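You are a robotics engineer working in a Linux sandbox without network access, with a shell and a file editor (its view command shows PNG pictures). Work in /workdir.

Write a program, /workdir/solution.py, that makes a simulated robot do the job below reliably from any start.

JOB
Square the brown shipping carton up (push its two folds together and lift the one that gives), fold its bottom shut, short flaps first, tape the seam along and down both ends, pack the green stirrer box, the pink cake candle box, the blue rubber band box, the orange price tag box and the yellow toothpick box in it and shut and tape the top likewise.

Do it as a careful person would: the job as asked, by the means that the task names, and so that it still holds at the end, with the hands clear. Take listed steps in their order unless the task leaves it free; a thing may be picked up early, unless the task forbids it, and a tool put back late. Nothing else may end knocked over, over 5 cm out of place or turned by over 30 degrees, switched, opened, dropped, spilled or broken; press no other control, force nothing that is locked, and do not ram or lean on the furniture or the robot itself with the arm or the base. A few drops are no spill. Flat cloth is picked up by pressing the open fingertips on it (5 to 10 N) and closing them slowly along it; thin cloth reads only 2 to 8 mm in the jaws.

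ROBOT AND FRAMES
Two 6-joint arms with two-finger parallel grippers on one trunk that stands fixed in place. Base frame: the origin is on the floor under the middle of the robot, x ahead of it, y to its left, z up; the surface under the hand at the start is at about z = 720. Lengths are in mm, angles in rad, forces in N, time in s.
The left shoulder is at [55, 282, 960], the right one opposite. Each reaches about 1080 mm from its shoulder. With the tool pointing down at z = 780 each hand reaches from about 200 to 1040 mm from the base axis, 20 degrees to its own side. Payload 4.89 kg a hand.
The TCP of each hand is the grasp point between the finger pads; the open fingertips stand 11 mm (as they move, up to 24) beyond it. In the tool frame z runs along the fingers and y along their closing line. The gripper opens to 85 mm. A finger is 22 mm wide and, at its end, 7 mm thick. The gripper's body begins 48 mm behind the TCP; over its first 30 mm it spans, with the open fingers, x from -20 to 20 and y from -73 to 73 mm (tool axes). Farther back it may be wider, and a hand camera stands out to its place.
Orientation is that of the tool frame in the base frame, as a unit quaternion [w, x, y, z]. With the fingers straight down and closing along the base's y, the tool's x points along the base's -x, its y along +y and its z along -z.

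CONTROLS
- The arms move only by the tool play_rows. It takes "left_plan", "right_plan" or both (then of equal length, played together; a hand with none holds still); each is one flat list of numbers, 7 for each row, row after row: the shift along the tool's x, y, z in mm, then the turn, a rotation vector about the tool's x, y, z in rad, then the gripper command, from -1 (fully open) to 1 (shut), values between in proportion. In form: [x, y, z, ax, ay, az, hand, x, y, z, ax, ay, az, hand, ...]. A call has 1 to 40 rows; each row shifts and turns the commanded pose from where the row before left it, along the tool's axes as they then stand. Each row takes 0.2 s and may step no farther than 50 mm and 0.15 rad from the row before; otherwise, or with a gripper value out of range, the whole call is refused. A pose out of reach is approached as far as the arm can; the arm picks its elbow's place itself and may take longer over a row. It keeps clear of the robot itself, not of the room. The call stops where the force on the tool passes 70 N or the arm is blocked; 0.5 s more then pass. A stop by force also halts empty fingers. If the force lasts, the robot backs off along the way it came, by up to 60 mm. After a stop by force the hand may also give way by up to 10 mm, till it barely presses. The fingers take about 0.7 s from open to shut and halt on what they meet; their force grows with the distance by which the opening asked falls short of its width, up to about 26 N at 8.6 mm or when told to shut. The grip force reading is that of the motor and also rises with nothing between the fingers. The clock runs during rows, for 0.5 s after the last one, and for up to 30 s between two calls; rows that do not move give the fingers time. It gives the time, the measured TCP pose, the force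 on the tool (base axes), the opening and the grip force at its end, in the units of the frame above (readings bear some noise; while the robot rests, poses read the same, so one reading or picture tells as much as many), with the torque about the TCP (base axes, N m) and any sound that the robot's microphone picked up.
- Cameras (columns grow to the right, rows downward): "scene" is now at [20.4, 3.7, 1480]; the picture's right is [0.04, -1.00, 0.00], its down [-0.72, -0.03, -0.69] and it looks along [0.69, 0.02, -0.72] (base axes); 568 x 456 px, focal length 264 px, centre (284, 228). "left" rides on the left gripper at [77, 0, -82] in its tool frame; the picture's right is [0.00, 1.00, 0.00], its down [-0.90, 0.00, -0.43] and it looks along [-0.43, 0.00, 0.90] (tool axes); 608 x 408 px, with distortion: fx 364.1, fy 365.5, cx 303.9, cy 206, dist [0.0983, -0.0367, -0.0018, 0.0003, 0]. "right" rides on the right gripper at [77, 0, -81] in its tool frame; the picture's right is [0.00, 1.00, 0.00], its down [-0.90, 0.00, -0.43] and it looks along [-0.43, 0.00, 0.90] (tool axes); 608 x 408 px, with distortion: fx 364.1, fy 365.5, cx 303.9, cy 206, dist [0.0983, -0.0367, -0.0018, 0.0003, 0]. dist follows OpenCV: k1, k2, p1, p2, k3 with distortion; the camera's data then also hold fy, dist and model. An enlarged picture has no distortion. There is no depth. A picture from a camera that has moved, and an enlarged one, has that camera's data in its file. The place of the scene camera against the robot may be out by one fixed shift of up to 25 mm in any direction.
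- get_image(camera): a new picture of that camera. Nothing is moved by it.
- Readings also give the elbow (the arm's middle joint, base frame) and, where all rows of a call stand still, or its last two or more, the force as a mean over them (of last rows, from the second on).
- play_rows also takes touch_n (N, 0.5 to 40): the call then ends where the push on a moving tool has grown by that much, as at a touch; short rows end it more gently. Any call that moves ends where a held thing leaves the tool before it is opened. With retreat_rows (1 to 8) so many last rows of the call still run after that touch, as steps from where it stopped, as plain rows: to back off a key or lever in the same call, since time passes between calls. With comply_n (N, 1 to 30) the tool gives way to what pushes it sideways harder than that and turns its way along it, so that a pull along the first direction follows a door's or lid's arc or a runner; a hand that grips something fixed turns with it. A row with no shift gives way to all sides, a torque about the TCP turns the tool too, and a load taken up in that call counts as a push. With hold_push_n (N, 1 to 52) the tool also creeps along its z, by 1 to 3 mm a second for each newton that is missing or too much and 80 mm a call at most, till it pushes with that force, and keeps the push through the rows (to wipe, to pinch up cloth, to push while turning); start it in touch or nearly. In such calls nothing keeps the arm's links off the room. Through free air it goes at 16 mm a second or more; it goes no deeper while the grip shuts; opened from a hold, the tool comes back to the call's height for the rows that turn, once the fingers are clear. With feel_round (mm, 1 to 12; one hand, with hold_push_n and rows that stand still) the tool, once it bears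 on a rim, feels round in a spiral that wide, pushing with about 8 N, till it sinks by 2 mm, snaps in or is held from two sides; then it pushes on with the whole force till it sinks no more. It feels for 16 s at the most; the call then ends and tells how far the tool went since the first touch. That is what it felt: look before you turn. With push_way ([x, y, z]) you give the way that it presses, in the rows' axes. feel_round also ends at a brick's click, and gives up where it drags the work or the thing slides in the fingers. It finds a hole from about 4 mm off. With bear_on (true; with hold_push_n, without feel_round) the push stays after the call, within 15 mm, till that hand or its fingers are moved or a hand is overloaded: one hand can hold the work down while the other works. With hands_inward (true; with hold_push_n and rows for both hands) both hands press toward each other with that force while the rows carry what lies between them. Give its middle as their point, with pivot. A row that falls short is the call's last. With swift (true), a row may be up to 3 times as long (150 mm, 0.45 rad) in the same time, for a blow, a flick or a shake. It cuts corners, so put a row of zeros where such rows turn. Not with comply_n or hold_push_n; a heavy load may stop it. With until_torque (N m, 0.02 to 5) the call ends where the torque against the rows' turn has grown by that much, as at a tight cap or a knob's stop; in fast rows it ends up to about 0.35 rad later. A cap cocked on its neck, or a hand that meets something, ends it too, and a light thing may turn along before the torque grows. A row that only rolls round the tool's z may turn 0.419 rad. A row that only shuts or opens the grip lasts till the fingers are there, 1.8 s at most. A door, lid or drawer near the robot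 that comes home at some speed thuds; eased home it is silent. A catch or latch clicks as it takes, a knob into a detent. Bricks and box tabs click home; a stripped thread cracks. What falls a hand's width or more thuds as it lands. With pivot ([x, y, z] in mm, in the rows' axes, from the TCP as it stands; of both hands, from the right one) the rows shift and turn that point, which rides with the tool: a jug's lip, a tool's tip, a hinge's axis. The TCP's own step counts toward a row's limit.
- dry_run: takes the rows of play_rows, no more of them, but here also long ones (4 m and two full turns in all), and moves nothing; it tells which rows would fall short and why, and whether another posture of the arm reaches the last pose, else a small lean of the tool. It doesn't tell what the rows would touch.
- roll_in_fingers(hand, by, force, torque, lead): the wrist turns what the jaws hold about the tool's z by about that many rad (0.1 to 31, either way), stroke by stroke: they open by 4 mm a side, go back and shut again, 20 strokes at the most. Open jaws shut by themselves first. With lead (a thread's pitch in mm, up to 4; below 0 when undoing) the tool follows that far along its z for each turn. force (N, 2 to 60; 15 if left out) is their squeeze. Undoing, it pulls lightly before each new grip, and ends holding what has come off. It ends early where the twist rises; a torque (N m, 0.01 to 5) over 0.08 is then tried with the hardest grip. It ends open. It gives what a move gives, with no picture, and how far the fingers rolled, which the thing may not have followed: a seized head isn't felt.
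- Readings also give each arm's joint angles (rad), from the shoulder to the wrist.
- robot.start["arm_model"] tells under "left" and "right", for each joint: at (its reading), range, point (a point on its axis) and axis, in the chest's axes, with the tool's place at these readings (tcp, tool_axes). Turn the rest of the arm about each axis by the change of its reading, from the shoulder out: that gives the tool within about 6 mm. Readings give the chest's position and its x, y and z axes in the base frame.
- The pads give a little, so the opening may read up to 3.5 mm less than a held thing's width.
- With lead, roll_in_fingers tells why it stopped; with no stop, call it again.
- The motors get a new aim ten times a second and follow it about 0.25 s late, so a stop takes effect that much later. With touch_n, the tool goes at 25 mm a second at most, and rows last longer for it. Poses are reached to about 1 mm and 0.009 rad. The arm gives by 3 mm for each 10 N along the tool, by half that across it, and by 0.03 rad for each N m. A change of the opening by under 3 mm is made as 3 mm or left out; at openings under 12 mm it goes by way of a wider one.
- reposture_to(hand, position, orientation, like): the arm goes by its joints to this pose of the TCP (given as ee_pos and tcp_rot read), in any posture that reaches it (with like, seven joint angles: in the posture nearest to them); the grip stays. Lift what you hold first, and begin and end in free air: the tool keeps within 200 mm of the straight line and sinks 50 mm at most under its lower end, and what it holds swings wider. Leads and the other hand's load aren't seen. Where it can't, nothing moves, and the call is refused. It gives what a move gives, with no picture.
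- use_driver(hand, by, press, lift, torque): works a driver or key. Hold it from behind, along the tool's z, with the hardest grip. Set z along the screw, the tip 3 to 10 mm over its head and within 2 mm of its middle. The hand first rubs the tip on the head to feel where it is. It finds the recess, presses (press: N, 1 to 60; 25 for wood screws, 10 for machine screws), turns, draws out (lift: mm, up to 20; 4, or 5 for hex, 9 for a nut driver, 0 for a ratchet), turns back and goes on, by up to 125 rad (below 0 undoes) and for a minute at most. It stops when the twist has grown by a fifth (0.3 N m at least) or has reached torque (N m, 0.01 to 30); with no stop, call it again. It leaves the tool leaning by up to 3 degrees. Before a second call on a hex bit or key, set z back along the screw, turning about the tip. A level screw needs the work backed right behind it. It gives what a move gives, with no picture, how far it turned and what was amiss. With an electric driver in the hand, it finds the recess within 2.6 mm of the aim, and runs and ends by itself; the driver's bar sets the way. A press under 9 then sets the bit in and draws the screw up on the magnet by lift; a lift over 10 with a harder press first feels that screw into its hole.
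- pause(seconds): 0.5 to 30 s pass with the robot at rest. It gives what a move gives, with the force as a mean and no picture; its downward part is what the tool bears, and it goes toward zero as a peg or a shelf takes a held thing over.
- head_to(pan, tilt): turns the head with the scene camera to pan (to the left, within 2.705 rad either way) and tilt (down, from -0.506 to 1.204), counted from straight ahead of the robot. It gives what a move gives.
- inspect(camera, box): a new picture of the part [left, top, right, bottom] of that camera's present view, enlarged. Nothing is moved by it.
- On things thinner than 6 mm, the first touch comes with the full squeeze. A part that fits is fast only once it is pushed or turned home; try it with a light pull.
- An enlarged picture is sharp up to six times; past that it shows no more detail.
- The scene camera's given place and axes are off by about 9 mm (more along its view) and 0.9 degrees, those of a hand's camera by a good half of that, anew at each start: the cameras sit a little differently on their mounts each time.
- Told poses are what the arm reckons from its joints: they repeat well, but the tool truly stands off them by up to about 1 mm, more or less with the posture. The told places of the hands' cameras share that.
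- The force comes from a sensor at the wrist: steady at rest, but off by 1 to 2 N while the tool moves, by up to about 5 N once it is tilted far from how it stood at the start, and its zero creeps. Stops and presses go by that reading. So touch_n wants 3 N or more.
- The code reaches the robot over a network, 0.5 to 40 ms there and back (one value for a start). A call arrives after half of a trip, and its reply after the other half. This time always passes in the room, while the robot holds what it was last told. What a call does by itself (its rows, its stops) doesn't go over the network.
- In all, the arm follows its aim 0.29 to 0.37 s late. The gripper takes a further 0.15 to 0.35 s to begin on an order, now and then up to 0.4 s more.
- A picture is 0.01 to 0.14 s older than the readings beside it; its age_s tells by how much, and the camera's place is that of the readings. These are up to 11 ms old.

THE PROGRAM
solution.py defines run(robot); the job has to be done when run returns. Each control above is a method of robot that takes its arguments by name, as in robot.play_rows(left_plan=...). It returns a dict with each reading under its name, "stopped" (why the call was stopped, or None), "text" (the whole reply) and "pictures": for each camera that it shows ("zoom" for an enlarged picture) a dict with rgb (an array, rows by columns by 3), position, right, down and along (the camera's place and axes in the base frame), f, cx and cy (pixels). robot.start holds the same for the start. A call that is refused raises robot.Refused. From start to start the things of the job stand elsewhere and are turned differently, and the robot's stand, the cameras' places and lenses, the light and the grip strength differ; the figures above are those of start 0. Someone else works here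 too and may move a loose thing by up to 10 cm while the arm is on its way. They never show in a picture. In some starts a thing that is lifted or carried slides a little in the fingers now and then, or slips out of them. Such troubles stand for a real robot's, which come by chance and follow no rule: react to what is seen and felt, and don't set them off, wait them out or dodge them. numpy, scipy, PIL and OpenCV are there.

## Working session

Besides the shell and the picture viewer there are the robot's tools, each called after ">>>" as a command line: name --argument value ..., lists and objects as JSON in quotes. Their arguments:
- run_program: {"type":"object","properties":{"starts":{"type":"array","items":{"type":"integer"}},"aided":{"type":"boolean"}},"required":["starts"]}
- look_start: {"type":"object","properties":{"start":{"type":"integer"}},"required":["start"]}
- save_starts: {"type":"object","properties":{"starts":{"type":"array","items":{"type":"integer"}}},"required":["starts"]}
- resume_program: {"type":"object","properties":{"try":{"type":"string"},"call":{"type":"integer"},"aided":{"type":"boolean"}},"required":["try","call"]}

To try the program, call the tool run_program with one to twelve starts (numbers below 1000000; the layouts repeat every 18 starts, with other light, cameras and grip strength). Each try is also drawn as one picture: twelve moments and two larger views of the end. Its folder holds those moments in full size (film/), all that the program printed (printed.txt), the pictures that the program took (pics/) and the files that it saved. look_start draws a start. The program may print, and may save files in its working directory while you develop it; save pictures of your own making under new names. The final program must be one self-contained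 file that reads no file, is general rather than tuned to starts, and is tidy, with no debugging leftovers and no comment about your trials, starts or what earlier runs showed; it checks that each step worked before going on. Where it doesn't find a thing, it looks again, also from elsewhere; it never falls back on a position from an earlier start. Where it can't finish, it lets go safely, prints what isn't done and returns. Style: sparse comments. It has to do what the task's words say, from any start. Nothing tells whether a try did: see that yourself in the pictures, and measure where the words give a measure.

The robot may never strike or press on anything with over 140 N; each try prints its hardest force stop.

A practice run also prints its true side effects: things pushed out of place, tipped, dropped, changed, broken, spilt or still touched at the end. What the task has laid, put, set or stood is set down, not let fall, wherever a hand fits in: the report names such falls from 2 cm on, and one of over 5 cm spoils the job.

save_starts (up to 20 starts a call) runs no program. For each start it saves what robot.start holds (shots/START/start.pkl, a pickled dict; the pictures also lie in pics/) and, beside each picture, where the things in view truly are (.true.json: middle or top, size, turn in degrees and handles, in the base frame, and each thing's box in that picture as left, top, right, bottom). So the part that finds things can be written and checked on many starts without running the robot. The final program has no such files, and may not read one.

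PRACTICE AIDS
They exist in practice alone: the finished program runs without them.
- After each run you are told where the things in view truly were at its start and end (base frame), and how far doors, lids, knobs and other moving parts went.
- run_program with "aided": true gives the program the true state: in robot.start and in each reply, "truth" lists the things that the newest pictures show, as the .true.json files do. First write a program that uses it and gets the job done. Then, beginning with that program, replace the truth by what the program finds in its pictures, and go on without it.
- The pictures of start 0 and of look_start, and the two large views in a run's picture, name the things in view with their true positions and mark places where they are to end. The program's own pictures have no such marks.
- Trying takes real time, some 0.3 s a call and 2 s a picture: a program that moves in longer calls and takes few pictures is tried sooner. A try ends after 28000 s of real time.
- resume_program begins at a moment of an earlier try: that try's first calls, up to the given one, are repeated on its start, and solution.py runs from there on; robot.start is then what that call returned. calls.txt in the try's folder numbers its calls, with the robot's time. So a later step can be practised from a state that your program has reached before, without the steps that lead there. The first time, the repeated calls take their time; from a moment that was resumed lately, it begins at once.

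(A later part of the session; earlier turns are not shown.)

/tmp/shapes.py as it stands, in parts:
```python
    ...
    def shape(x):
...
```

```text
truly, parts that move: brown shipping carton left bottom flap turns from 90 (shut) to 0 (open) degrees: 0 at the start, 0 to 92.7 on the way, 89.7 at the end; brown shipping carton left wall turns from 90 (shut) to 0 (open) degrees: 2 at the start, 2 to 134.5 on the way, 87.3 at the end; brown shipping carton front bottom flap turns from 90 (shut) to 0 (open) degrees: 0 at the start, 0 to 90.3 on the way, 90 at the end; brown shipping carton left top flap turns from 90 (shut) to 0 (open) degrees: 0 at the start, 0 to 90.1 on the way, 90 at the end; brown shipping carton front top flap turns from 90 (shut) to 0 (open) degrees: 0 at the start, -96.2 to 90.3 on the way, 90.3 at the end; brown shipping carton back bottom flap turns from 90 (shut) to 0 (open) degrees: 0 at the start, 0 to 90.4 on the way, 90 at the end; brown shipping carton right bottom flap turns from 90 (shut) to 0 (open) degrees: -0 at the start, -0 to 91.6 on the way, 89.7 at the end; brown shipping carton back wall turns from 90 (shut) to 0 (open) degrees: 178 at the start, 45.5 to 178 on the way, 92.7 at the end
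The carton is packed, shut and taped.

start 863410: the program ran to its end; ended at 616 s after 387 calls; force stops 0; side effects: none; picture: runs/084_start863410/film.png
truly, at the start (base frame, mm): brown shipping carton middle [849.0, -99.0, 722.0], turned -93.0 degrees; green stirrer box middle [709.0, 123.0, 747.0], turned -94.0 degrees; brown shipping carton inside top [805.0, -96.0, 793.0], turned -93.0 degrees; pink cake candle box middle [794.0, 120.0, 745.0], turned -88.0 degrees; blue rubber band box middle [828.0, -400.0, 749.0], turned -95.0 degrees; orange price tag box middle [875.0, 71.0, 746.0], turned -115.0 degrees; yellow toothpick box middle [739.0, -396.0, 747.0], turned -89.0 degrees; long goods board middle [834.0, 118.0, 730.0], turned -92.0 degrees; brown shipping carton back bottom flap middle [754.0, -234.0, 731.0], turned to 0.0 degrees (shut 90.0, open 0.0); brown shipping carton right bottom flap middle [756.0, -269.0, 724.0], turned to -0.0 degrees (shut 90.0, open 0.0); brown shipping carton left bottom flap middle [769.0, -59.0, 728.0], turned to 0.0 degrees (shut 90.0, open 0.0); short goods board middle [787.0, -398.0, 726.0], turned -92.0 degrees; brown shipping carton front bottom flap middle [763.0, -94.0, 722.0], turned to 0.0 degrees (shut 90.0, open 0.0); brown shipping carton back wall middle [841.0, -239.0, 731.0], turned to 178.0 degrees (shut 90.0, open 0.0); rubber ball middle [959.0, 114.0, 754.0], turned -92.0 degrees; brown shipping carton left wall middle [851.0, -64.0, 728.0], turned to 2.0 degrees (shut 90.0, open 0.0)
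truly, at the end (base frame, mm): brown shipping carton middle [752.0, -48.0, 772.0], turned -3.0 degrees; green stirrer box middle [800.0, -123.0, 742.0], turned -93.0 degrees; brown shipping carton front top flap middle [750.0, -83.0, 823.0], turned to 90.3 degrees (shut 90.0, open 0.0); long goods board middle [834.0, 118.0, 730.0], turned -92.0 degrees; red tape gun middle [855.0, -589.0, 749.0], turned -7.0 degrees; brown shipping carton left top flap middle [680.0, -114.0, 819.0], turned to 90.0 degrees (shut 90.0, open 0.0); brown shipping carton right top flap middle [822.0, -125.0, 819.0], turned to 90.0 degrees (shut 90.0, open 0.0); brown shipping carton back top flap middle [752.0, -156.0, 823.0], turned to 90.2 degrees (shut 90.0, open 0.0); brown shipping carton front bottom flap middle [750.0, -83.0, 722.0], turned to 90.0 degrees (shut 90.0, open 0.0); rubber ball middle [959.0, 114.0, 754.0], turned -92.0 degrees; brown shipping carton left wall middle [645.0, -113.0, 772.0], turned to 87.3 degrees (shut 90.0, open 0.0); brown shipping carton right wall middle [858.0, -126.0, 772.0], turned to 87.3 degrees (shut 90.0, open 0.0); short goods board middle [787.0, -398.0, 726.0], turned -92.0 degrees; brown shipping carton left bottom flap middle [680.0, -114.0, 725.0], turned to 89.7 degrees (shut 90.0, open 0.0); brown shipping carton back wall middle [750.0, -191.0, 772.0], turned to 92.7 degrees (shut 90.0, open 0.0)
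truly, parts that move: brown shipping carton back bottom flap turns from 90 (shut) to 0 (open) degrees: 0 at the start, 0 to 90.4 on the way, 90 at the end; brown shipping carton right bottom flap turns from 90 (shut) to 0 (open) degrees: -0 at the start, -0 to 92.7 on the way, 89.7 at the end; brown shipping carton left bottom flap turns from 90 (shut) to 0 (open) degrees: 0 at the start, 0 to 92.7 on the way, 89.7 at the end; brown shipping carton front bottom flap turns from 90 (shut) to 0 (open) degrees: 0 at the start, 0 to 90.3 on the way, 90 at the end; brown shipping carton back wall turns from 90 (shut) to 0 (open) degrees: 178 at the start, 45.1 to 178 on the way, 92.7 at the end; brown shipping carton left wall turns from 90 (shut) to 0 (open) degrees: 2 at the start, 2 to 134.9 on the way, 87.3 at the end; brown shipping carton back top flap turns from 90 (shut) to 0 (open) degrees: 0 at the start, -93.7 to 90.4 on the way, 90.2 at the end; brown shipping carton front top flap turns from 90 (shut) to 0 (open) degrees: 0 at the start, -96.5 to 90.3 on the way, 90.3 at the end
The carton is packed, shut and taped.

start 970352: the program ran to its end; ended at 627 s after 401 calls; force stops 0; side effects: none; picture: runs/084_start970352/film.png
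truly, at the start (base frame, mm): brown shipping carton middle [812.0, -48.0, 722.0], turned -99.0 degrees; green stirrer box middle [661.0, 172.0, 747.0], turned -95.0 degrees; brown shipping carton inside top [768.0, -40.0, 793.0], turned -99.0 degrees; pink cake candle box middle [745.0, 168.0, 745.0], turned -89.0 degrees; blue rubber band box middle [816.0, -357.0, 749.0], turned -97.0 degrees; orange price tag box middle [826.0, 216.0, 746.0], turned 113.0 degrees; yellow toothpick box middle [726.0, -352.0, 747.0], turned -91.0 degrees; brown shipping carton back bottom flap middle [704.0, -172.0, 731.0], turned to 0.0 degrees (shut 90.0, open 0.0); long goods board middle [785.0, 166.0, 730.0], turned -93.0 degrees; brown shipping carton back wall middle [789.0, -186.0, 731.0], turned to 178.0 degrees (shut 90.0, open 0.0); short goods board middle [774.0, -355.0, 726.0], turned -94.0 degrees; brown shipping carton left bottom flap middle [736.0, 0.0, 728.0], turned to 0.0 degrees (shut 90.0, open 0.0); brown shipping carton front bottom flap middle [726.0, -34.0, 722.0], turned to 0.0 degrees (shut 90.0, open 0.0); rubber ball middle [910.0, 160.0, 754.0], turned -93.0 degrees; brown shipping carton back top flap middle [875.0, -199.0, 731.0], turned to 0.0 degrees (shut 90.0, open 0.0); brown shipping carton left wall middle [817.0, -13.0, 728.0], turned to 2.0 degrees (shut 90.0, open 0.0)
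truly, at the end (base frame, mm): brown shipping carton middle [709.0, -32.0, 772.0], turned -3.0 degrees; brown shipping carton front top flap middle [707.0, -67.0, 823.0], turned to 90.3 degrees (shut 90.0, open 0.0); red tape gun middle [797.0, -535.0, 749.0], turned -7.0 degrees; long goods board middle [785.0, 166.0, 730.0], turned -93.0 degrees; brown shipping carton left top flap middle [638.0, -99.0, 819.0], turned to 90.0 degrees (shut 90.0, open 0.0); brown shipping carton right top flap middle [780.0, -108.0, 819.0], turned to 90.0 degrees (shut 90.0, open 0.0); brown shipping carton back top flap middle [710.0, -140.0, 823.0], turned to 90.1 degrees (shut 90.0, open 0.0); brown shipping carton front bottom flap middle [707.0, -67.0, 722.0], turned to 90.0 degrees (shut 90.0, open 0.0); rubber ball middle [910.0, 160.0, 754.0], turned -93.0 degrees; brown shipping carton left wall middle [602.0, -98.0, 772.0], turned to 87.3 degrees (shut 90.0, open 0.0); short goods board middle [774.0, -355.0, 726.0], turned -94.0 degrees; brown shipping carton right wall middle [815.0, -109.0, 772.0], turned to 87.3 degrees (shut 90.0, open 0.0); brown shipping carton back wall middle [708.0, -175.0, 772.0], turned to 92.7 degrees (shut 90.0, open 0.0)
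truly, parts that move: brown shipping carton back bottom flap turns from 90 (shut) to 0 (open) degrees: 0 at the start, 0 to 90.4 on the way, 90 at the end; brown shipping carton back wall turns from 90 (shut) to 0 (open) degrees: 178 at the start, 45 to 178 on the way, 92.7 at the end; brown shipping carton left bottom flap turns from 90 (shut) to 0 (open) degrees: 0 at the start, 0 to 92.4 on the way, 89.7 at the end; brown shipping carton front bottom flap turns from 90 (shut) to 0 (open) degrees: 0 at the start, 0 to 90.3 on the way, 90 at the end; brown shipping carton back top flap turns from 90 (shut) to 0 (open) degrees: 0 at the start, -96.4 to 90.3 on the way, 90.1 at the end; brown shipping carton left wall turns from 90 (shut) to 0 (open) degrees: 2 at the start, 2 to 135 on the way, 87.3 at the end; brown shipping carton right bottom flap turns from 90 (shut) to 0 (open) degrees: -0 at the start, -0 to 91.9 on the way, 89.7 at the end; brown shipping carton right wall turns from 90 (shut) to 0 (open) degrees: 2 at the start, 2 to 135 on the way, 87.3 at the end
The carton is packed, shut and taped.

start 150663: the program ran to its end; ended at 659 s after 419 calls; force stops 0; side effects: none; picture: runs/084_start150663/film.png
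truly, at the start (base frame, mm): brown shipping carton middle [736.0, 7.0, 722.0], turned -92.0 degrees; green stirrer box middle [618.0, 225.0, 747.0], turned -96.0 degrees; brown shipping carton inside top [691.0, 8.0, 793.0], turned -92.0 degrees; pink cake candle box middle [702.0, 219.0, 745.0], turned -90.0 degrees; blue rubber band box middle [711.0, -306.0, 749.0], turned -87.0 degrees; orange price tag box middle [809.0, 297.0, 744.0], turned -56.0 degrees; yellow toothpick box middle [622.0, -316.0, 747.0], turned -81.0 degrees; long goods board middle [742.0, 217.0, 730.0], turned -94.0 degrees; short goods board middle [670.0, -311.0, 726.0], turned -84.0 degrees; rubber ball middle [867.0, 208.0, 754.0], turned -94.0 degrees; brown shipping carton right bottom flap middle [648.0, -166.0, 724.0], turned to -0.0 degrees (shut 90.0, open 0.0); brown shipping carton back bottom flap middle [645.0, -131.0, 731.0], turned to 0.0 degrees (shut 90.0, open 0.0); brown shipping carton left bottom flap middle [654.0, 44.0, 728.0], turned to 0.0 degrees (shut 90.0, open 0.0); brown shipping carton right wall middle [730.0, -169.0, 724.0], turned to 2.0 degrees (shut 90.0, open 0.0); brown shipping carton left wall middle [737.0, 42.0, 728.0], turned to 2.0 degrees (shut 90.0, open 0.0); brown shipping carton back wall middle [731.0, -133.0, 731.0], turned to 178.0 degrees (shut 90.0, open 0.0)
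truly, at the end (base frame, mm): brown shipping carton middle [693.0, 13.0, 772.0], turned -4.0 degrees; green stirrer box middle [737.0, -61.0, 742.0], turned -94.0 degrees; brown shipping carton front top flap middle [691.0, -22.0, 823.0], turned to 90.3 degrees (shut 90.0, open 0.0); long goods board middle [742.0, 217.0, 730.0], turned -94.0 degrees; red tape gun middle [759.0, -490.0, 749.0], turned -5.0 degrees; brown shipping carton left top flap middle [620.0, -53.0, 819.0], turned to 90.0 degrees (shut 90.0, open 0.0); brown shipping carton right top flap middle [762.0, -65.0, 819.0], turned to 90.0 degrees (shut 90.0, open 0.0); rubber ball middle [867.0, 208.0, 754.0], turned -94.0 degrees; brown shipping carton back top flap middle [692.0, -95.0, 823.0], turned to 90.2 degrees (shut 90.0, open 0.0); brown shipping carton left wall middle [585.0, -52.0, 772.0], turned to 87.3 degrees (shut 90.0, open 0.0); short goods board middle [670.0, -311.0, 726.0], turned -84.0 degrees; brown shipping carton right wall middle [798.0, -66.0, 772.0], turned to 87.3 degrees (shut 90.0, open 0.0); brown shipping carton left bottom flap middle [620.0, -53.0, 725.0], turned to 89.7 degrees (shut 90.0, open 0.0); brown shipping carton back wall middle [690.0, -130.0, 772.0], turned to 92.7 degrees (shut 90.0, open 0.0)
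truly, parts that move: brown shipping carton right bottom flap turns from 90 (shut) to 0 (open) degrees: -0 at the start, -0 to 90.2 on the way, 89.7 at the end; brown shipping carton back bottom flap turns from 90 (shut) to 0 (open) degrees: 0 at the start, 0 to 90.3 on the way, 90 at the end; brown shipping carton left bottom flap turns from 90 (shut) to 0 (open) degrees: 0 at the start, 0 to 92 on the way, 89.7 at the end; brown shipping carton right wall turns from 90 (shut) to 0 (open) degrees: 2 at the start, 2 to 134.3 on the way, 87.3 at the end; brown shipping carton left wall turns from 90 (shut) to 0 (open) degrees: 2 at the start, 2 to 134.3 on the way, 87.3 at the end; brown shipping carton back wall turns from 90 (shut) to 0 (open) degrees: 178 at the start, 45.7 to 178 on the way, 92.7 at the end; brown shipping carton front bottom flap turns from 90 (shut) to 0 (open) degrees: 0 at the start, 0 to 90.3 on the way, 90 at the end; brown shipping carton back top flap turns from 90 (shut) to 0 (open) degrees: 0 at the start, -95.3 to 90.3 on the way, 90.2 at the end
The carton is packed, shut and taped.

start 289004: the program ran to its end; ended at 626 s after 401 calls; force stops 0; side effects: none; picture: runs/084_start289004/film.png
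truly, at the start (base frame, mm): brown shipping carton middle [769.0, 6.0, 722.0], turned -93.0 degrees; green stirrer box middle [611.0, 241.0, 747.0], turned -76.0 degrees; brown shipping carton inside top [725.0, 9.0, 793.0], turned -93.0 degrees; pink cake candle box middle [710.0, 222.0, 745.0], turned -86.0 degrees; blue rubber band box middle [759.0, -325.0, 749.0], turned -99.0 degrees; orange price tag box middle [792.0, 222.0, 746.0], turned -93.0 degrees; yellow toothpick box middle [670.0, -315.0, 747.0], turned -93.0 degrees; brown shipping carton back bottom flap middle [675.0, -129.0, 731.0], turned to 0.0 degrees (shut 90.0, open 0.0); short goods board middle [717.0, -320.0, 726.0], turned -96.0 degrees; brown shipping carton back wall middle [761.0, -134.0, 731.0], turned to 178.0 degrees (shut 90.0, open 0.0); long goods board middle [750.0, 222.0, 730.0], turned -90.0 degrees; brown shipping carton front bottom flap middle [683.0, 11.0, 722.0], turned to 0.0 degrees (shut 90.0, open 0.0); brown shipping carton back top flap middle [847.0, -138.0, 731.0], turned to 0.0 degrees (shut 90.0, open 0.0); brown shipping carton left bottom flap middle [689.0, 46.0, 728.0], turned to 0.0 degrees (shut 90.0, open 0.0); red tape gun middle [748.0, -485.0, 749.0], turned 8.0 degrees; brown shipping carton left wall middle [771.0, 41.0, 728.0], turned to 2.0 degrees (shut 90.0, open 0.0)
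truly, at the end (base frame, mm): brown shipping carton middle [691.0, 12.0, 772.0], turned -3.0 degrees; brown shipping carton front top flap middle [690.0, -24.0, 823.0], turned to 90.3 degrees (shut 90.0, open 0.0); red tape gun middle [754.0, -501.0, 749.0], turned -7.0 degrees; long goods board middle [750.0, 222.0, 730.0], turned -90.0 degrees; brown shipping carton left top flap middle [620.0, -55.0, 819.0], turned to 90.0 degrees (shut 90.0, open 0.0); brown shipping carton right top flap middle [762.0, -65.0, 819.0], turned to 90.0 degrees (shut 90.0, open 0.0); brown shipping carton back top flap middle [692.0, -96.0, 823.0], turned to 90.2 degrees (shut 90.0, open 0.0); rubber ball middle [875.0, 222.0, 754.0], turned -90.0 degrees; brown shipping carton left wall middle [584.0, -55.0, 772.0], turned to 87.3 degrees (shut 90.0, open 0.0); short goods board middle [717.0, -320.0, 726.0], turned -96.0 degrees; brown shipping carton right wall middle [798.0, -66.0, 772.0], turned to 87.3 degrees (shut 90.0, open 0.0); brown shipping carton left bottom flap middle [620.0, -55.0, 725.0], turned to 89.7 degrees (shut 90.0, open 0.0); brown shipping carton back wall middle [690.0, -132.0, 772.0], turned to 92.7 degrees (shut 90.0, open 0.0)
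truly, parts that move: brown shipping carton back bottom flap turns from 90 (shut) to 0 (open) degrees: 0 at the start, 0 to 90.4 on the way, 90 at the end; brown shipping carton back wall turns from 90 (shut) to 0 (open) degrees: 178 at the start, 45.2 to 178 on the way, 92.7 at the end; brown shipping carton front bottom flap turns from 90 (shut) to 0 (open) degrees: 0 at the start, 0 to 90.3 on the way, 90 at the end; brown shipping carton back top flap turns from 90 (shut) to 0 (open) degrees: 0 at the start, -95.7 to 90.3 on the way, 90.2 at the end; brown shipping carton left bottom flap turns from 90 (shut) to 0 (open) degrees: 0 at the start, 0 to 92.3 on the way, 89.7 at the end; brown shipping carton left wall turns from 90 (shut) to 0 (open) degrees: 2 at the start, 2 to 134.8 on the way, 87.3 at the end; brown shipping carton right bottom flap turns from 90 (shut) to 0 (open) degrees: -0 at the start, -0 to 91.3 on the way, 89.7 at the end; brown shipping carton right wall turns from 90 (shut) to 0 (open) degrees: 2 at the start, 2 to 134.8 on the way, 87.3 at the end
The carton is packed, shut and taped.

start 395117: the program ran to its end; ended at 687 s after 452 calls; force stops 0; side effects: none; picture: runs/084_start395117/film.png
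truly, at the start (base frame, mm): brown shipping carton middle [769.0, -8.0, 722.0], turned -84.0 degrees; green stirrer box middle [673.0, 216.0, 747.0], turned -90.0 degrees; brown shipping carton inside top [725.0, -12.0, 793.0], turned -84.0 degrees; pink cake candle box middle [758.0, 218.0, 745.0], turned -84.0 degrees; blue rubber band box middle [805.0, -317.0, 749.0], turned -92.0 degrees; orange price tag box middle [840.0, 221.0, 746.0], turned -91.0 degrees; yellow toothpick box middle [715.0, -319.0, 747.0], turned -86.0 degrees; brown shipping carton back bottom flap middle [698.0, -156.0, 731.0], turned to 0.0 degrees (shut 90.0, open 0.0); long goods board middle [798.0, 220.0, 730.0], turned -88.0 degrees; brown shipping carton right bottom flap middle [706.0, -190.0, 724.0], turned to -0.0 degrees (shut 90.0, open 0.0); brown shipping carton front bottom flap middle [683.0, -17.0, 722.0], turned to 0.0 degrees (shut 90.0, open 0.0); brown shipping carton left bottom flap middle [683.0, 19.0, 728.0], turned to 0.0 degrees (shut 90.0, open 0.0); brown shipping carton back wall middle [784.0, -147.0, 731.0], turned to 178.0 degrees (shut 90.0, open 0.0); short goods board middle [763.0, -318.0, 726.0], turned -89.0 degrees; brown shipping carton left wall middle [765.0, 27.0, 728.0], turned to 2.0 degrees (shut 90.0, open 0.0); rubber ball middle [923.0, 224.0, 754.0], turned -88.0 degrees
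truly, at the end (base frame, mm): brown shipping carton middle [706.0, 12.0, 772.0], turned -2.0 degrees; brown shipping carton front top flap middle [704.0, -24.0, 823.0], turned to 90.3 degrees (shut 90.0, open 0.0); red tape gun middle [820.0, -500.0, 749.0], turned -5.0 degrees; long goods board middle [798.0, 220.0, 730.0], turned -88.0 degrees; brown shipping carton left top flap middle [635.0, -56.0, 819.0], turned to 90.0 degrees (shut 90.0, open 0.0); brown shipping carton right top flap middle [777.0, -65.0, 819.0], turned to 90.0 degrees (shut 90.0, open 0.0); brown shipping carton back top flap middle [708.0, -96.0, 823.0], turned to 90.2 degrees (shut 90.0, open 0.0); brown shipping carton front bottom flap middle [704.0, -24.0, 722.0], turned to 90.0 degrees (shut 90.0, open 0.0); brown shipping carton left wall middle [599.0, -56.0, 772.0], turned to 87.3 degrees (shut 90.0, open 0.0); short goods board middle [764.0, -318.0, 726.0], turned -89.0 degrees; brown shipping carton right wall middle [813.0, -65.0, 772.0], turned to 87.3 degrees (shut 90.0, open 0.0); rubber ball middle [923.0, 224.0, 754.0], turned -88.0 degrees; brown shipping carton back wall middle [706.0, -132.0, 772.0], turned to 92.7 degrees (shut 90.0, open 0.0)
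truly, parts that move: brown shipping carton back bottom flap turns from 90 (shut) to 0 (open) degrees: 0 at the start, 0 to 90.4 on the way, 90 at the end; brown shipping carton right bottom flap turns from 90 (shut) to 0 (open) degrees: -0 at the start, -0 to 91.6 on the way, 89.7 at the end; brown shipping carton front bottom flap turns from 90 (shut) to 0 (open) degrees: 0 at the start, 0 to 90.4 on the way, 90 at the end; brown shipping carton left bottom flap turns from 90 (shut) to 0 (open) degrees: 0 at the start, 0 to 91.6 on the way, 89.7 at the end; brown shipping carton back wall turns from 90 (shut) to 0 (open) degrees: 178 at the start, 45 to 178 on the way, 92.7 at the end; brown shipping carton left wall turns from 90 (shut) to 0 (open) degrees: 2 at the start, 2 to 135 on the way, 87.3 at the end; brown shipping carton left top flap turns from 90 (shut) to 0 (open) degrees: 0 at the start, 0 to 90 on the way, 90 at the end; brown shipping carton back top flap turns from 90 (shut) to 0 (open) degrees: 0 at the start, -95.4 to 90.3 on the way, 90.2 at the end
The carton is packed, shut and taped.

start 476830: the program ran to its end; ended at 628 s after 392 calls; force stops 0; side effects: none; picture: runs/084_start476830/film.png
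truly, at the start (base frame, mm): brown shipping carton middle [731.0, 14.0, 722.0], turned -99.0 degrees; green stirrer box middle [626.0, 227.0, 747.0], turned -93.0 degrees; brown shipping carton inside top [687.0, 21.0, 793.0], turned -99.0 degrees; pink cake candle box middle [711.0, 225.0, 745.0], turned -87.0 degrees; blue rubber band box middle [735.0, -312.0, 749.0], turned -92.0 degrees; orange price tag box middle [793.0, 223.0, 746.0], turned -94.0 degrees; yellow toothpick box middle [645.0, -313.0, 747.0], turned -86.0 degrees; long goods board middle [751.0, 224.0, 730.0], turned -91.0 degrees; short goods board middle [693.0, -313.0, 726.0], turned -89.0 degrees; rubber ball middle [876.0, 221.0, 754.0], turned -91.0 degrees; brown shipping carton right wall middle [703.0, -159.0, 724.0], turned to 2.0 degrees (shut 90.0, open 0.0); brown shipping carton right bottom flap middle [622.0, -146.0, 724.0], turned to -0.0 degrees (shut 90.0, open 0.0); brown shipping carton left bottom flap middle [655.0, 62.0, 728.0], turned to 0.0 degrees (shut 90.0, open 0.0); brown shipping carton back wall middle [709.0, -124.0, 731.0], turned to 178.0 degrees (shut 90.0, open 0.0); brown shipping carton left wall middle [736.0, 49.0, 728.0], turned to 2.0 degrees (shut 90.0, open 0.0); brown shipping carton back bottom flap middle [624.0, -111.0, 731.0], turned to 0.0 degrees (shut 90.0, open 0.0)
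truly, at the end (base frame, mm): brown shipping carton middle [692.0, 19.0, 772.0], turned -3.0 degrees; brown shipping carton front top flap middle [691.0, -17.0, 823.0], turned to 90.3 degrees (shut 90.0, open 0.0); long goods board middle [751.0, 224.0, 730.0], turned -91.0 degrees; red tape gun middle [773.0, -504.0, 749.0], turned -5.0 degrees; brown shipping carton left top flap middle [621.0, -48.0, 819.0], turned to 90.0 degrees (shut 90.0, open 0.0); brown shipping carton right top flap middle [763.0, -58.0, 819.0], turned to 90.0 degrees (shut 90.0, open 0.0); brown shipping carton back top flap middle [693.0, -89.0, 823.0], turned to 90.2 degrees (shut 90.0, open 0.0); rubber ball middle [876.0, 221.0, 754.0], turned -91.0 degrees; brown shipping carton left wall middle [585.0, -48.0, 772.0], turned to 87.3 degrees (shut 90.0, open 0.0); brown shipping carton right wall middle [799.0, -58.0, 772.0], turned to 87.3 degrees (shut 90.0, open 0.0); short goods board middle [693.0, -313.0, 726.0], turned -89.0 degrees; brown shipping carton back wall middle [692.0, -125.0, 772.0], turned to 92.7 degrees (shut 90.0, open 0.0)
truly, parts that move: brown shipping carton right wall turns from 90 (shut) to 0 (open) degrees: 2 at the start, 2 to 135 on the way, 87.3 at the end; brown shipping carton right bottom flap turns from 90 (shut) to 0 (open) degrees: -0 at the start, -0 to 92.8 on the way, 89.7 at the end; brown shipping carton left bottom flap turns from 90 (shut) to 0 (open) degrees: 0 at the start, 0 to 92.5 on the way, 89.7 at the end; brown shipping carton back wall turns from 90 (shut) to 0 (open) degrees: 178 at the start, 45 to 178 on the way, 92.7 at the end; brown shipping carton left wall turns from 90 (shut) to 0 (open) degrees: 2 at the start,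 2 to 135 on the way, 87.3 at the end; brown shipping carton back bottom flap turns from 90 (shut) to 0 (open) degrees: 0 at the start, 0 to 90.4 on the way, 90 at the end; brown shipping carton front bottom flap turns from 90 (shut) to 0 (open) degrees: 0 at the start, 0 to 90.3 on the way, 90 at the end; brown shipping carton right top flap turns from 90 (shut) to 0 (open) degrees: -0 at the start, -0 to 91.6 on the way, 90 at the end
The carton is packed, shut and taped.
```

```bash
cd /workdir && python3 dev/ends2.py 084 && python3 -c "
import cv2,numpy as np
a,b,c=[cv2.imread('/tmp/%s.png'%n) for n in ('end','far','inside')]
w=1120
r=lambda i: cv2.resize(i,(w,int(i.shape[0]*w/i.shape[1])),interpolation=cv2.INTER_AREA)
cv2.imwrite('/tmp/all.png',np.vstack([r(a),r(b),r(c)]))"
python3 - <<'E'
import glob,re,os
c={'play_rows':'.','pause':'p','get_image':'G','inspect':'Z','head_to':'h','dry_run':'d'}
for d in sorted(glob.glob('/workdir/runs/08[234]_*')):
    names=[n[:-4].split('_') for n in sorted(os.listdir(d+'/pics')) if n.endswith('png')]
    s=''.join({'left':'L','right':'R','zoom':'z','scene':'s'}[k] for _,k in names)
    print(d[-15:].split('/')[-1].ljust(16), s[16:])
E
```

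```text
082_start10236   zzzzzzzzzzzLRRRzLzzLRzzzzzLzLLzLzLLzRzRRzLRzLzLLzRzRRzzLRRRzLzzLR
082_start10255   zzzzzzzzzzzLRRRzLzzLRzzzzzLzLLzLzLLzRzRRzLRzLzLLzRzRRzzLRRRzLzzLR
082_start10274   zzzzzzzzzzzLRRRzLzzLRzzzzzLzLLzLzLLzRzRRzLzLLzRzRRzzLRRRzLzzLR
082_start10293   zzzzzzzzzzzLRRRzLzzLRzzzzzLzLLzLzLLzRzRRzLzLLzRzRRzzLRRRzLzzLR
082_start10312   zzzzzzzzzzzLRRRzLzzLRzzzzzLzLLzLzLLzRzRRzLzLLzRzRRzzLRRRzLzzLR
082_start10331   zzzzzzzLRRRzLzzLRzzzzzLzLLzLzLLzRzRRzLRzLzLLzRzRRzzLRRRzLzzLR
082_start10408   zzzzzzzzzzzLRRRzLzzLRzzzzzLzLLzLzLLzRzRRzLRzLzLLzRzRRzzLRRRzLzzLR
082_start10427   zzzzzzzzzzzLRRRzLzzLRzzzzzLzLLzLzLLzRRRRzRRzLRzLzLLzRzRRzzLRRRzLzzLR
082_start10446   zzzzzzzLRRRzLzzLRzzzzzLzLLzLzLLzRRzRRzLRzLzLLzRzRRzzLRRRzLzzLR
082_start10473   zzzzzzzLRRRzLzzLRzzzzzLzLLzLzLLzRzRRzLzLLzRzRRzzLRRRzLzzLR
082_start10492   zzzzzzzzzzzLRRRzLzzLRzzzzzLzLLzLzLLzRzRRzLRzLLLzLLzRzRRzzLRRRzLzzLR
082_start10511   zzzzzzzLRRRzLzzLRzzzzzLzLLzLzLLzRzRRzLRzLzLLzRzRRzzLRRRzLzzLR
083_start10998   zzzzzzzLRRRzLzzLRzzzzzLzLLzLzLLzRzRRzLRzLzLLzRzRRzzLRRRzLzzLR
083_start11017   zzzzzzzLRRRzLzzLRzzzzzLzLLzLzLLzRRRzRRzLRzLzLLzRzRRzzLRRRzLzzLR
083_start11036   zzzzzzzzzzzLRRRzLzzLRzzzzzLzLLzLzLLzRRzRRzLRzLzLLLRzzLRzLzLLzRzRRzzLRRRzLzzLR
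083_start11055   zzzzzzzzzzzLRRRzLzzLRzzzzzLzLLzLzLLzRzRRzLzLLzRzRRzzLRRRzLzzLR
083_start11074   zzzzzzzzzzzLRRRzLzzLRzzzzzLzLLzLLLzLLzRzRRzLRzLzLLzRzRRzzLRRRzLzzLR
083_start11093   zzzzzzzzzzzLRRRzLzzLRzzzzzLzLLzLzLLzRzRRzLRzLzLLzRzRRzzLRRRzLzzLR
083_start11112   zzzzzzzzzzzLRRRzLzzLRzzzzzLzLLzLzLLzRRzRRzLzLLzRzRRzzLRRRzLzzLR
083_start11131   zzzzzzzLRRRzLzzLRzzzzzLzLLzLzLLzRzRRzLzLLzRzRRzzLRRRzLzzLR
083_start11150   zzzzzzzLRRRzRRRRRRRRzLzzLRzzzzzLzLLzLzLLzRRRRRRRzRRzLzLLzRzRRzzLRRRzLzzLR
083_start11169   zzzzzzzzzzzLRRRzLzzLRzzzzzLzLLzLzLLzRzRRzLzLLzRzRRzzLRRRzLzzLR
083_start11188   zzzzzzzzzzzLRRRzLzzLRzzzzzLzLLzLzLLzRRRRRzRRzLzLLzRzRRzzLRRRzLzzLR
083_start11207   zzzzzzzLRRRzLzzLRzzzzzLzLLzLzLLzRzRRzLRzLzLLzRzRRzzLRRRzLzzLR
084_start150663  zzzzzzzzzzzLRRRzLzzLRzzzzzLzLLzLzLLzRRRRRzRRzLRzLzLLzRzRRzzLRRRzLzzLR
084_start204871  zzzzzzzzzzzLRRRzLzzLRzzzzzLzLLzLzLLzRzRRzLzLLzRzRRzzLRRRzLzzLR
084_start289004  zzzzzzzzzzzLRRRzLzzLRzzzzzLzLLzLzLLzRzRRzLRzLzLLzRzRRzzLRRRzLzzLR
084_start318906  zzzzzzzLRRRzLzzLRzzzzzLzLLzLzLLzRzRRzLLLzLLzRzRRzzLRRRzLzzLR
084_start395117  zzzzzzzzzzzLRRRRRzRRzLzzLRzzzzzLzLLzLzLLzRRRRRzRRzLRzLzLLzRzRRzzLRRRzLzzLR
084_start427553  zzzzzzzLRRRzLzzLRzzzzzLzLLzLzLLzRzRRzLRzLLLzLLzRzRRzzLRRRzLzzLR
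084_start476830  zzzzzzzzzzzLRRRzLzzLRzzzzzLzLLzLzLLzRzRRzLzLLzRzRRzzLRRRzLzzLR
084_start531118  zzzzzzzzzzzLRRRzLzzLRzzzzzLzLLzLzLLzRRzRRzLRzLzLLzRzRRzzLRRRzLzzLR
084_start640027  zzzzzzzLRRRzLzzLRzzzzzLzLLzLzLLzRzRRzLRzLzLLzRzRRzzLRRRzLzzLR
084_start752289  zzzzzzzLRRRzLzzLRzzzzzLzLLzLzLLzRzRRzLzLLzRzRRzzLRRRzLzzLR
084_start863410  zzzzzzzLRRRzLzzLRzzzzzLzLLzLzLLzRzRRzLRzLzLLzRzRRzzLRRRzLzzLR
084_start970352  zzzzzzzzzzzLRRRzLzzLRzzzzzLzLLzLzLLzRzRRzLRzLzLLzRzRRzzLRRRzLzzLR
```

View /tmp/all.png

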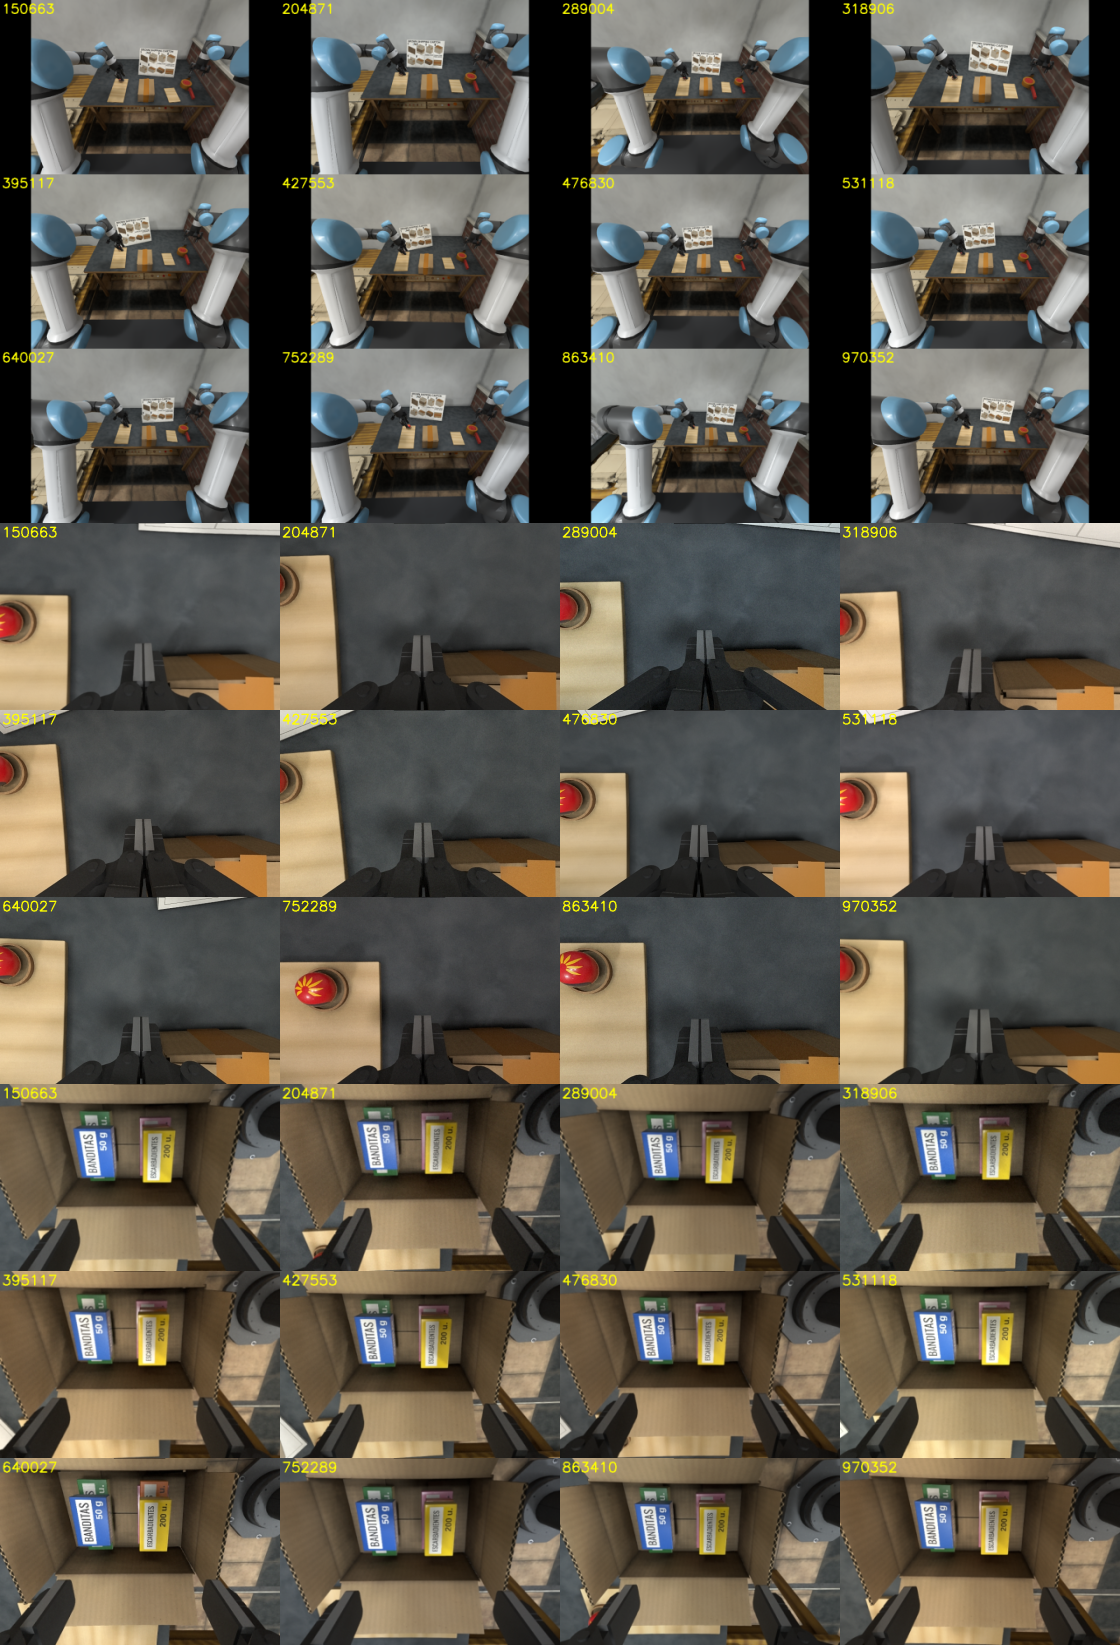

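```bash
cd /workdir && python3 - <<'E'
import cv2,numpy as np,os,re
def pics(d):
    names=[n for n in sorted(os.listdir('runs/%s/pics'%d)) if n.endswith('png')]
    return names,''.join({'left':'L','right':'R','zoom':'z','scene':'s'}[n[:-4].split('_')[1]] for n in names)
def row(d,pat,off,n):
    names,s=pics(d); i=s.index(pat,16)+off; ims=[]
    for name in names[i:i+n]:
        im=cv2.resize(cv2.imread('runs/%s/pics/%s'%(d,name)),(200,134),interpolation=cv2.INTER_AREA); cv2.putText(im,d[9:]+' '+name[:3],(4,14),0,0.45,(0,255,255),1); ims.append(im)
    while len(ims)<7: ims.append(np.zeros_like(ims[0]))
    return np.hstack(ims)
rows=[row('084_start395117','LRRRRRzRRz',2,7),row('084_start395117','LzRRRRRz',2,5),row('084_start150663','LzRRRRRz',2,5),row('083_start11188','LzRRRRRz',2,5),row('082_start10427','LzRRRRz',2,4),
 np.hstack([row('084_start318906','zLLLz',1,3)[:,:600],row('084_start427553','zLLLz',1,3)[:,:800]]),np.hstack([row('083_start11074','zLLLz',1,3)[:,:600],row('083_start11017','LzRRRz',2,3)[:,:800]])]
cv2.imwrite('/tmp/m.png',np.vstack(rows))
E
sed -n 92,128p runs/084_start395117/calls.txt | tr '\n' ';'; cmp solution.py dev/old/final_f.py && cmp solution.py runs/084_start395117/solution.py && echo same
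```

```text
92 143.5 s play_rows;93 144.6 s pause;94 144.6 s get_image;95 144.6 s get_image;96 148.8 s play_rows;97 149.8 s pause;98 149.8 s get_image;99 151.6 s play_rows;100 152.7 s pause;101 152.7 s get_image;102 153.7 s play_rows;103 156.3 s play_rows;104 158.3 s play_rows;105 159.5 s play_rows;106 161.4 s play_rows;107 163.4 s play_rows;108 164.2 s play_rows;109 166.0 s play_rows;110 167.0 s pause;111 167.0 s get_image;112 168.9 s play_rows;113 169.9 s pause;114 169.9 s get_image;115 170.9 s play_rows;116 173.6 s play_rows;117 175.0 s play_rows;118 176.0 s play_rows;119 177.2 s play_rows;120 180.9 s play_rows;121 181.7 s play_rows;122 182.7 s pause;123 182.7 s inspect;124 183.6 s play_rows;125 187.2 s play_rows;126 188.2 s play_rows;127 189.0 s play_rows;128 190.3 s play_rows;same
```

View /tmp/m.png

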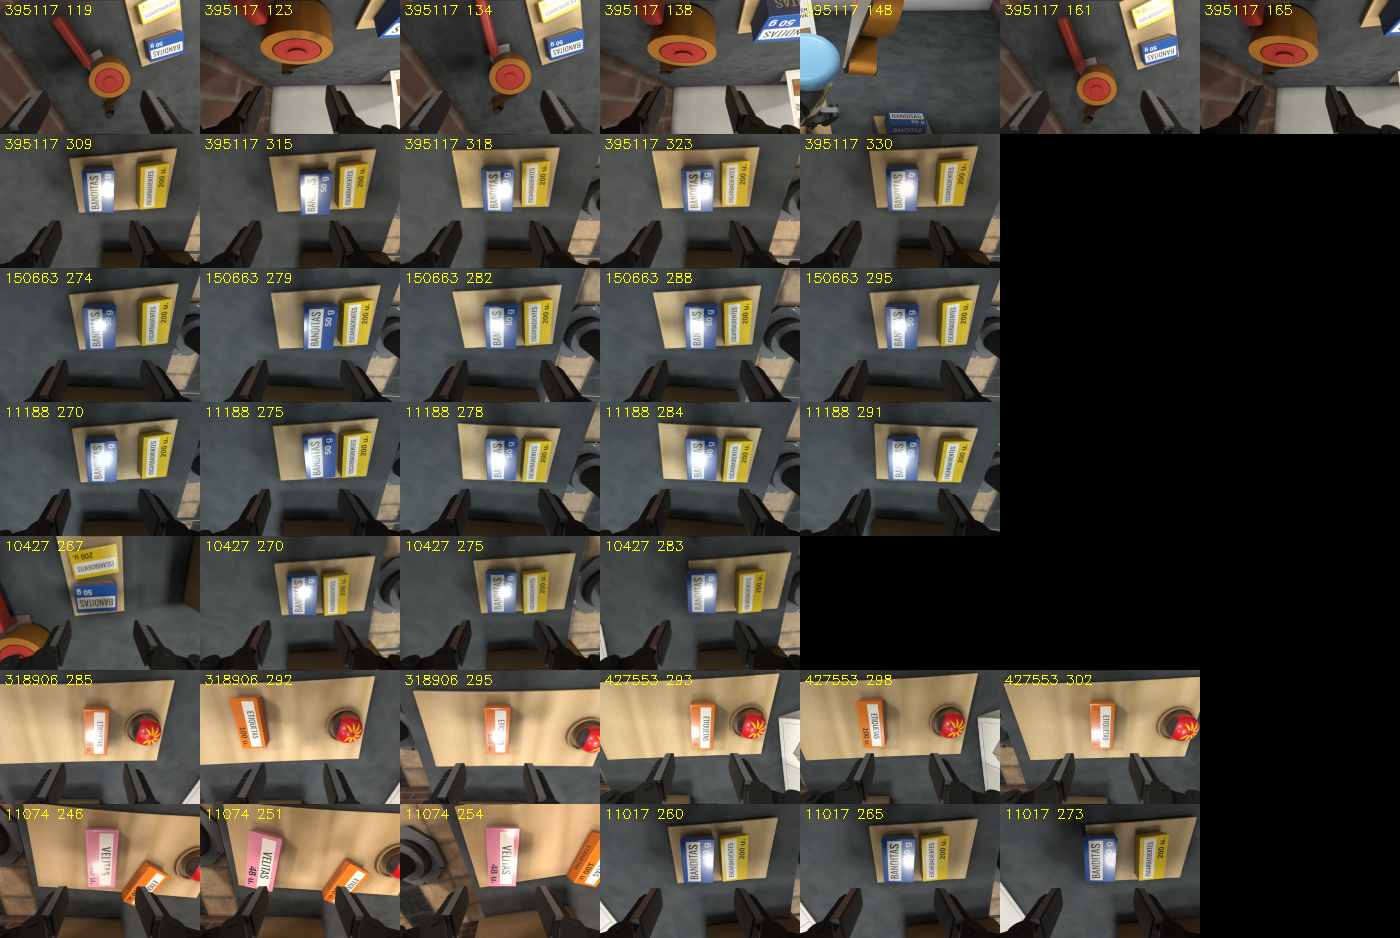

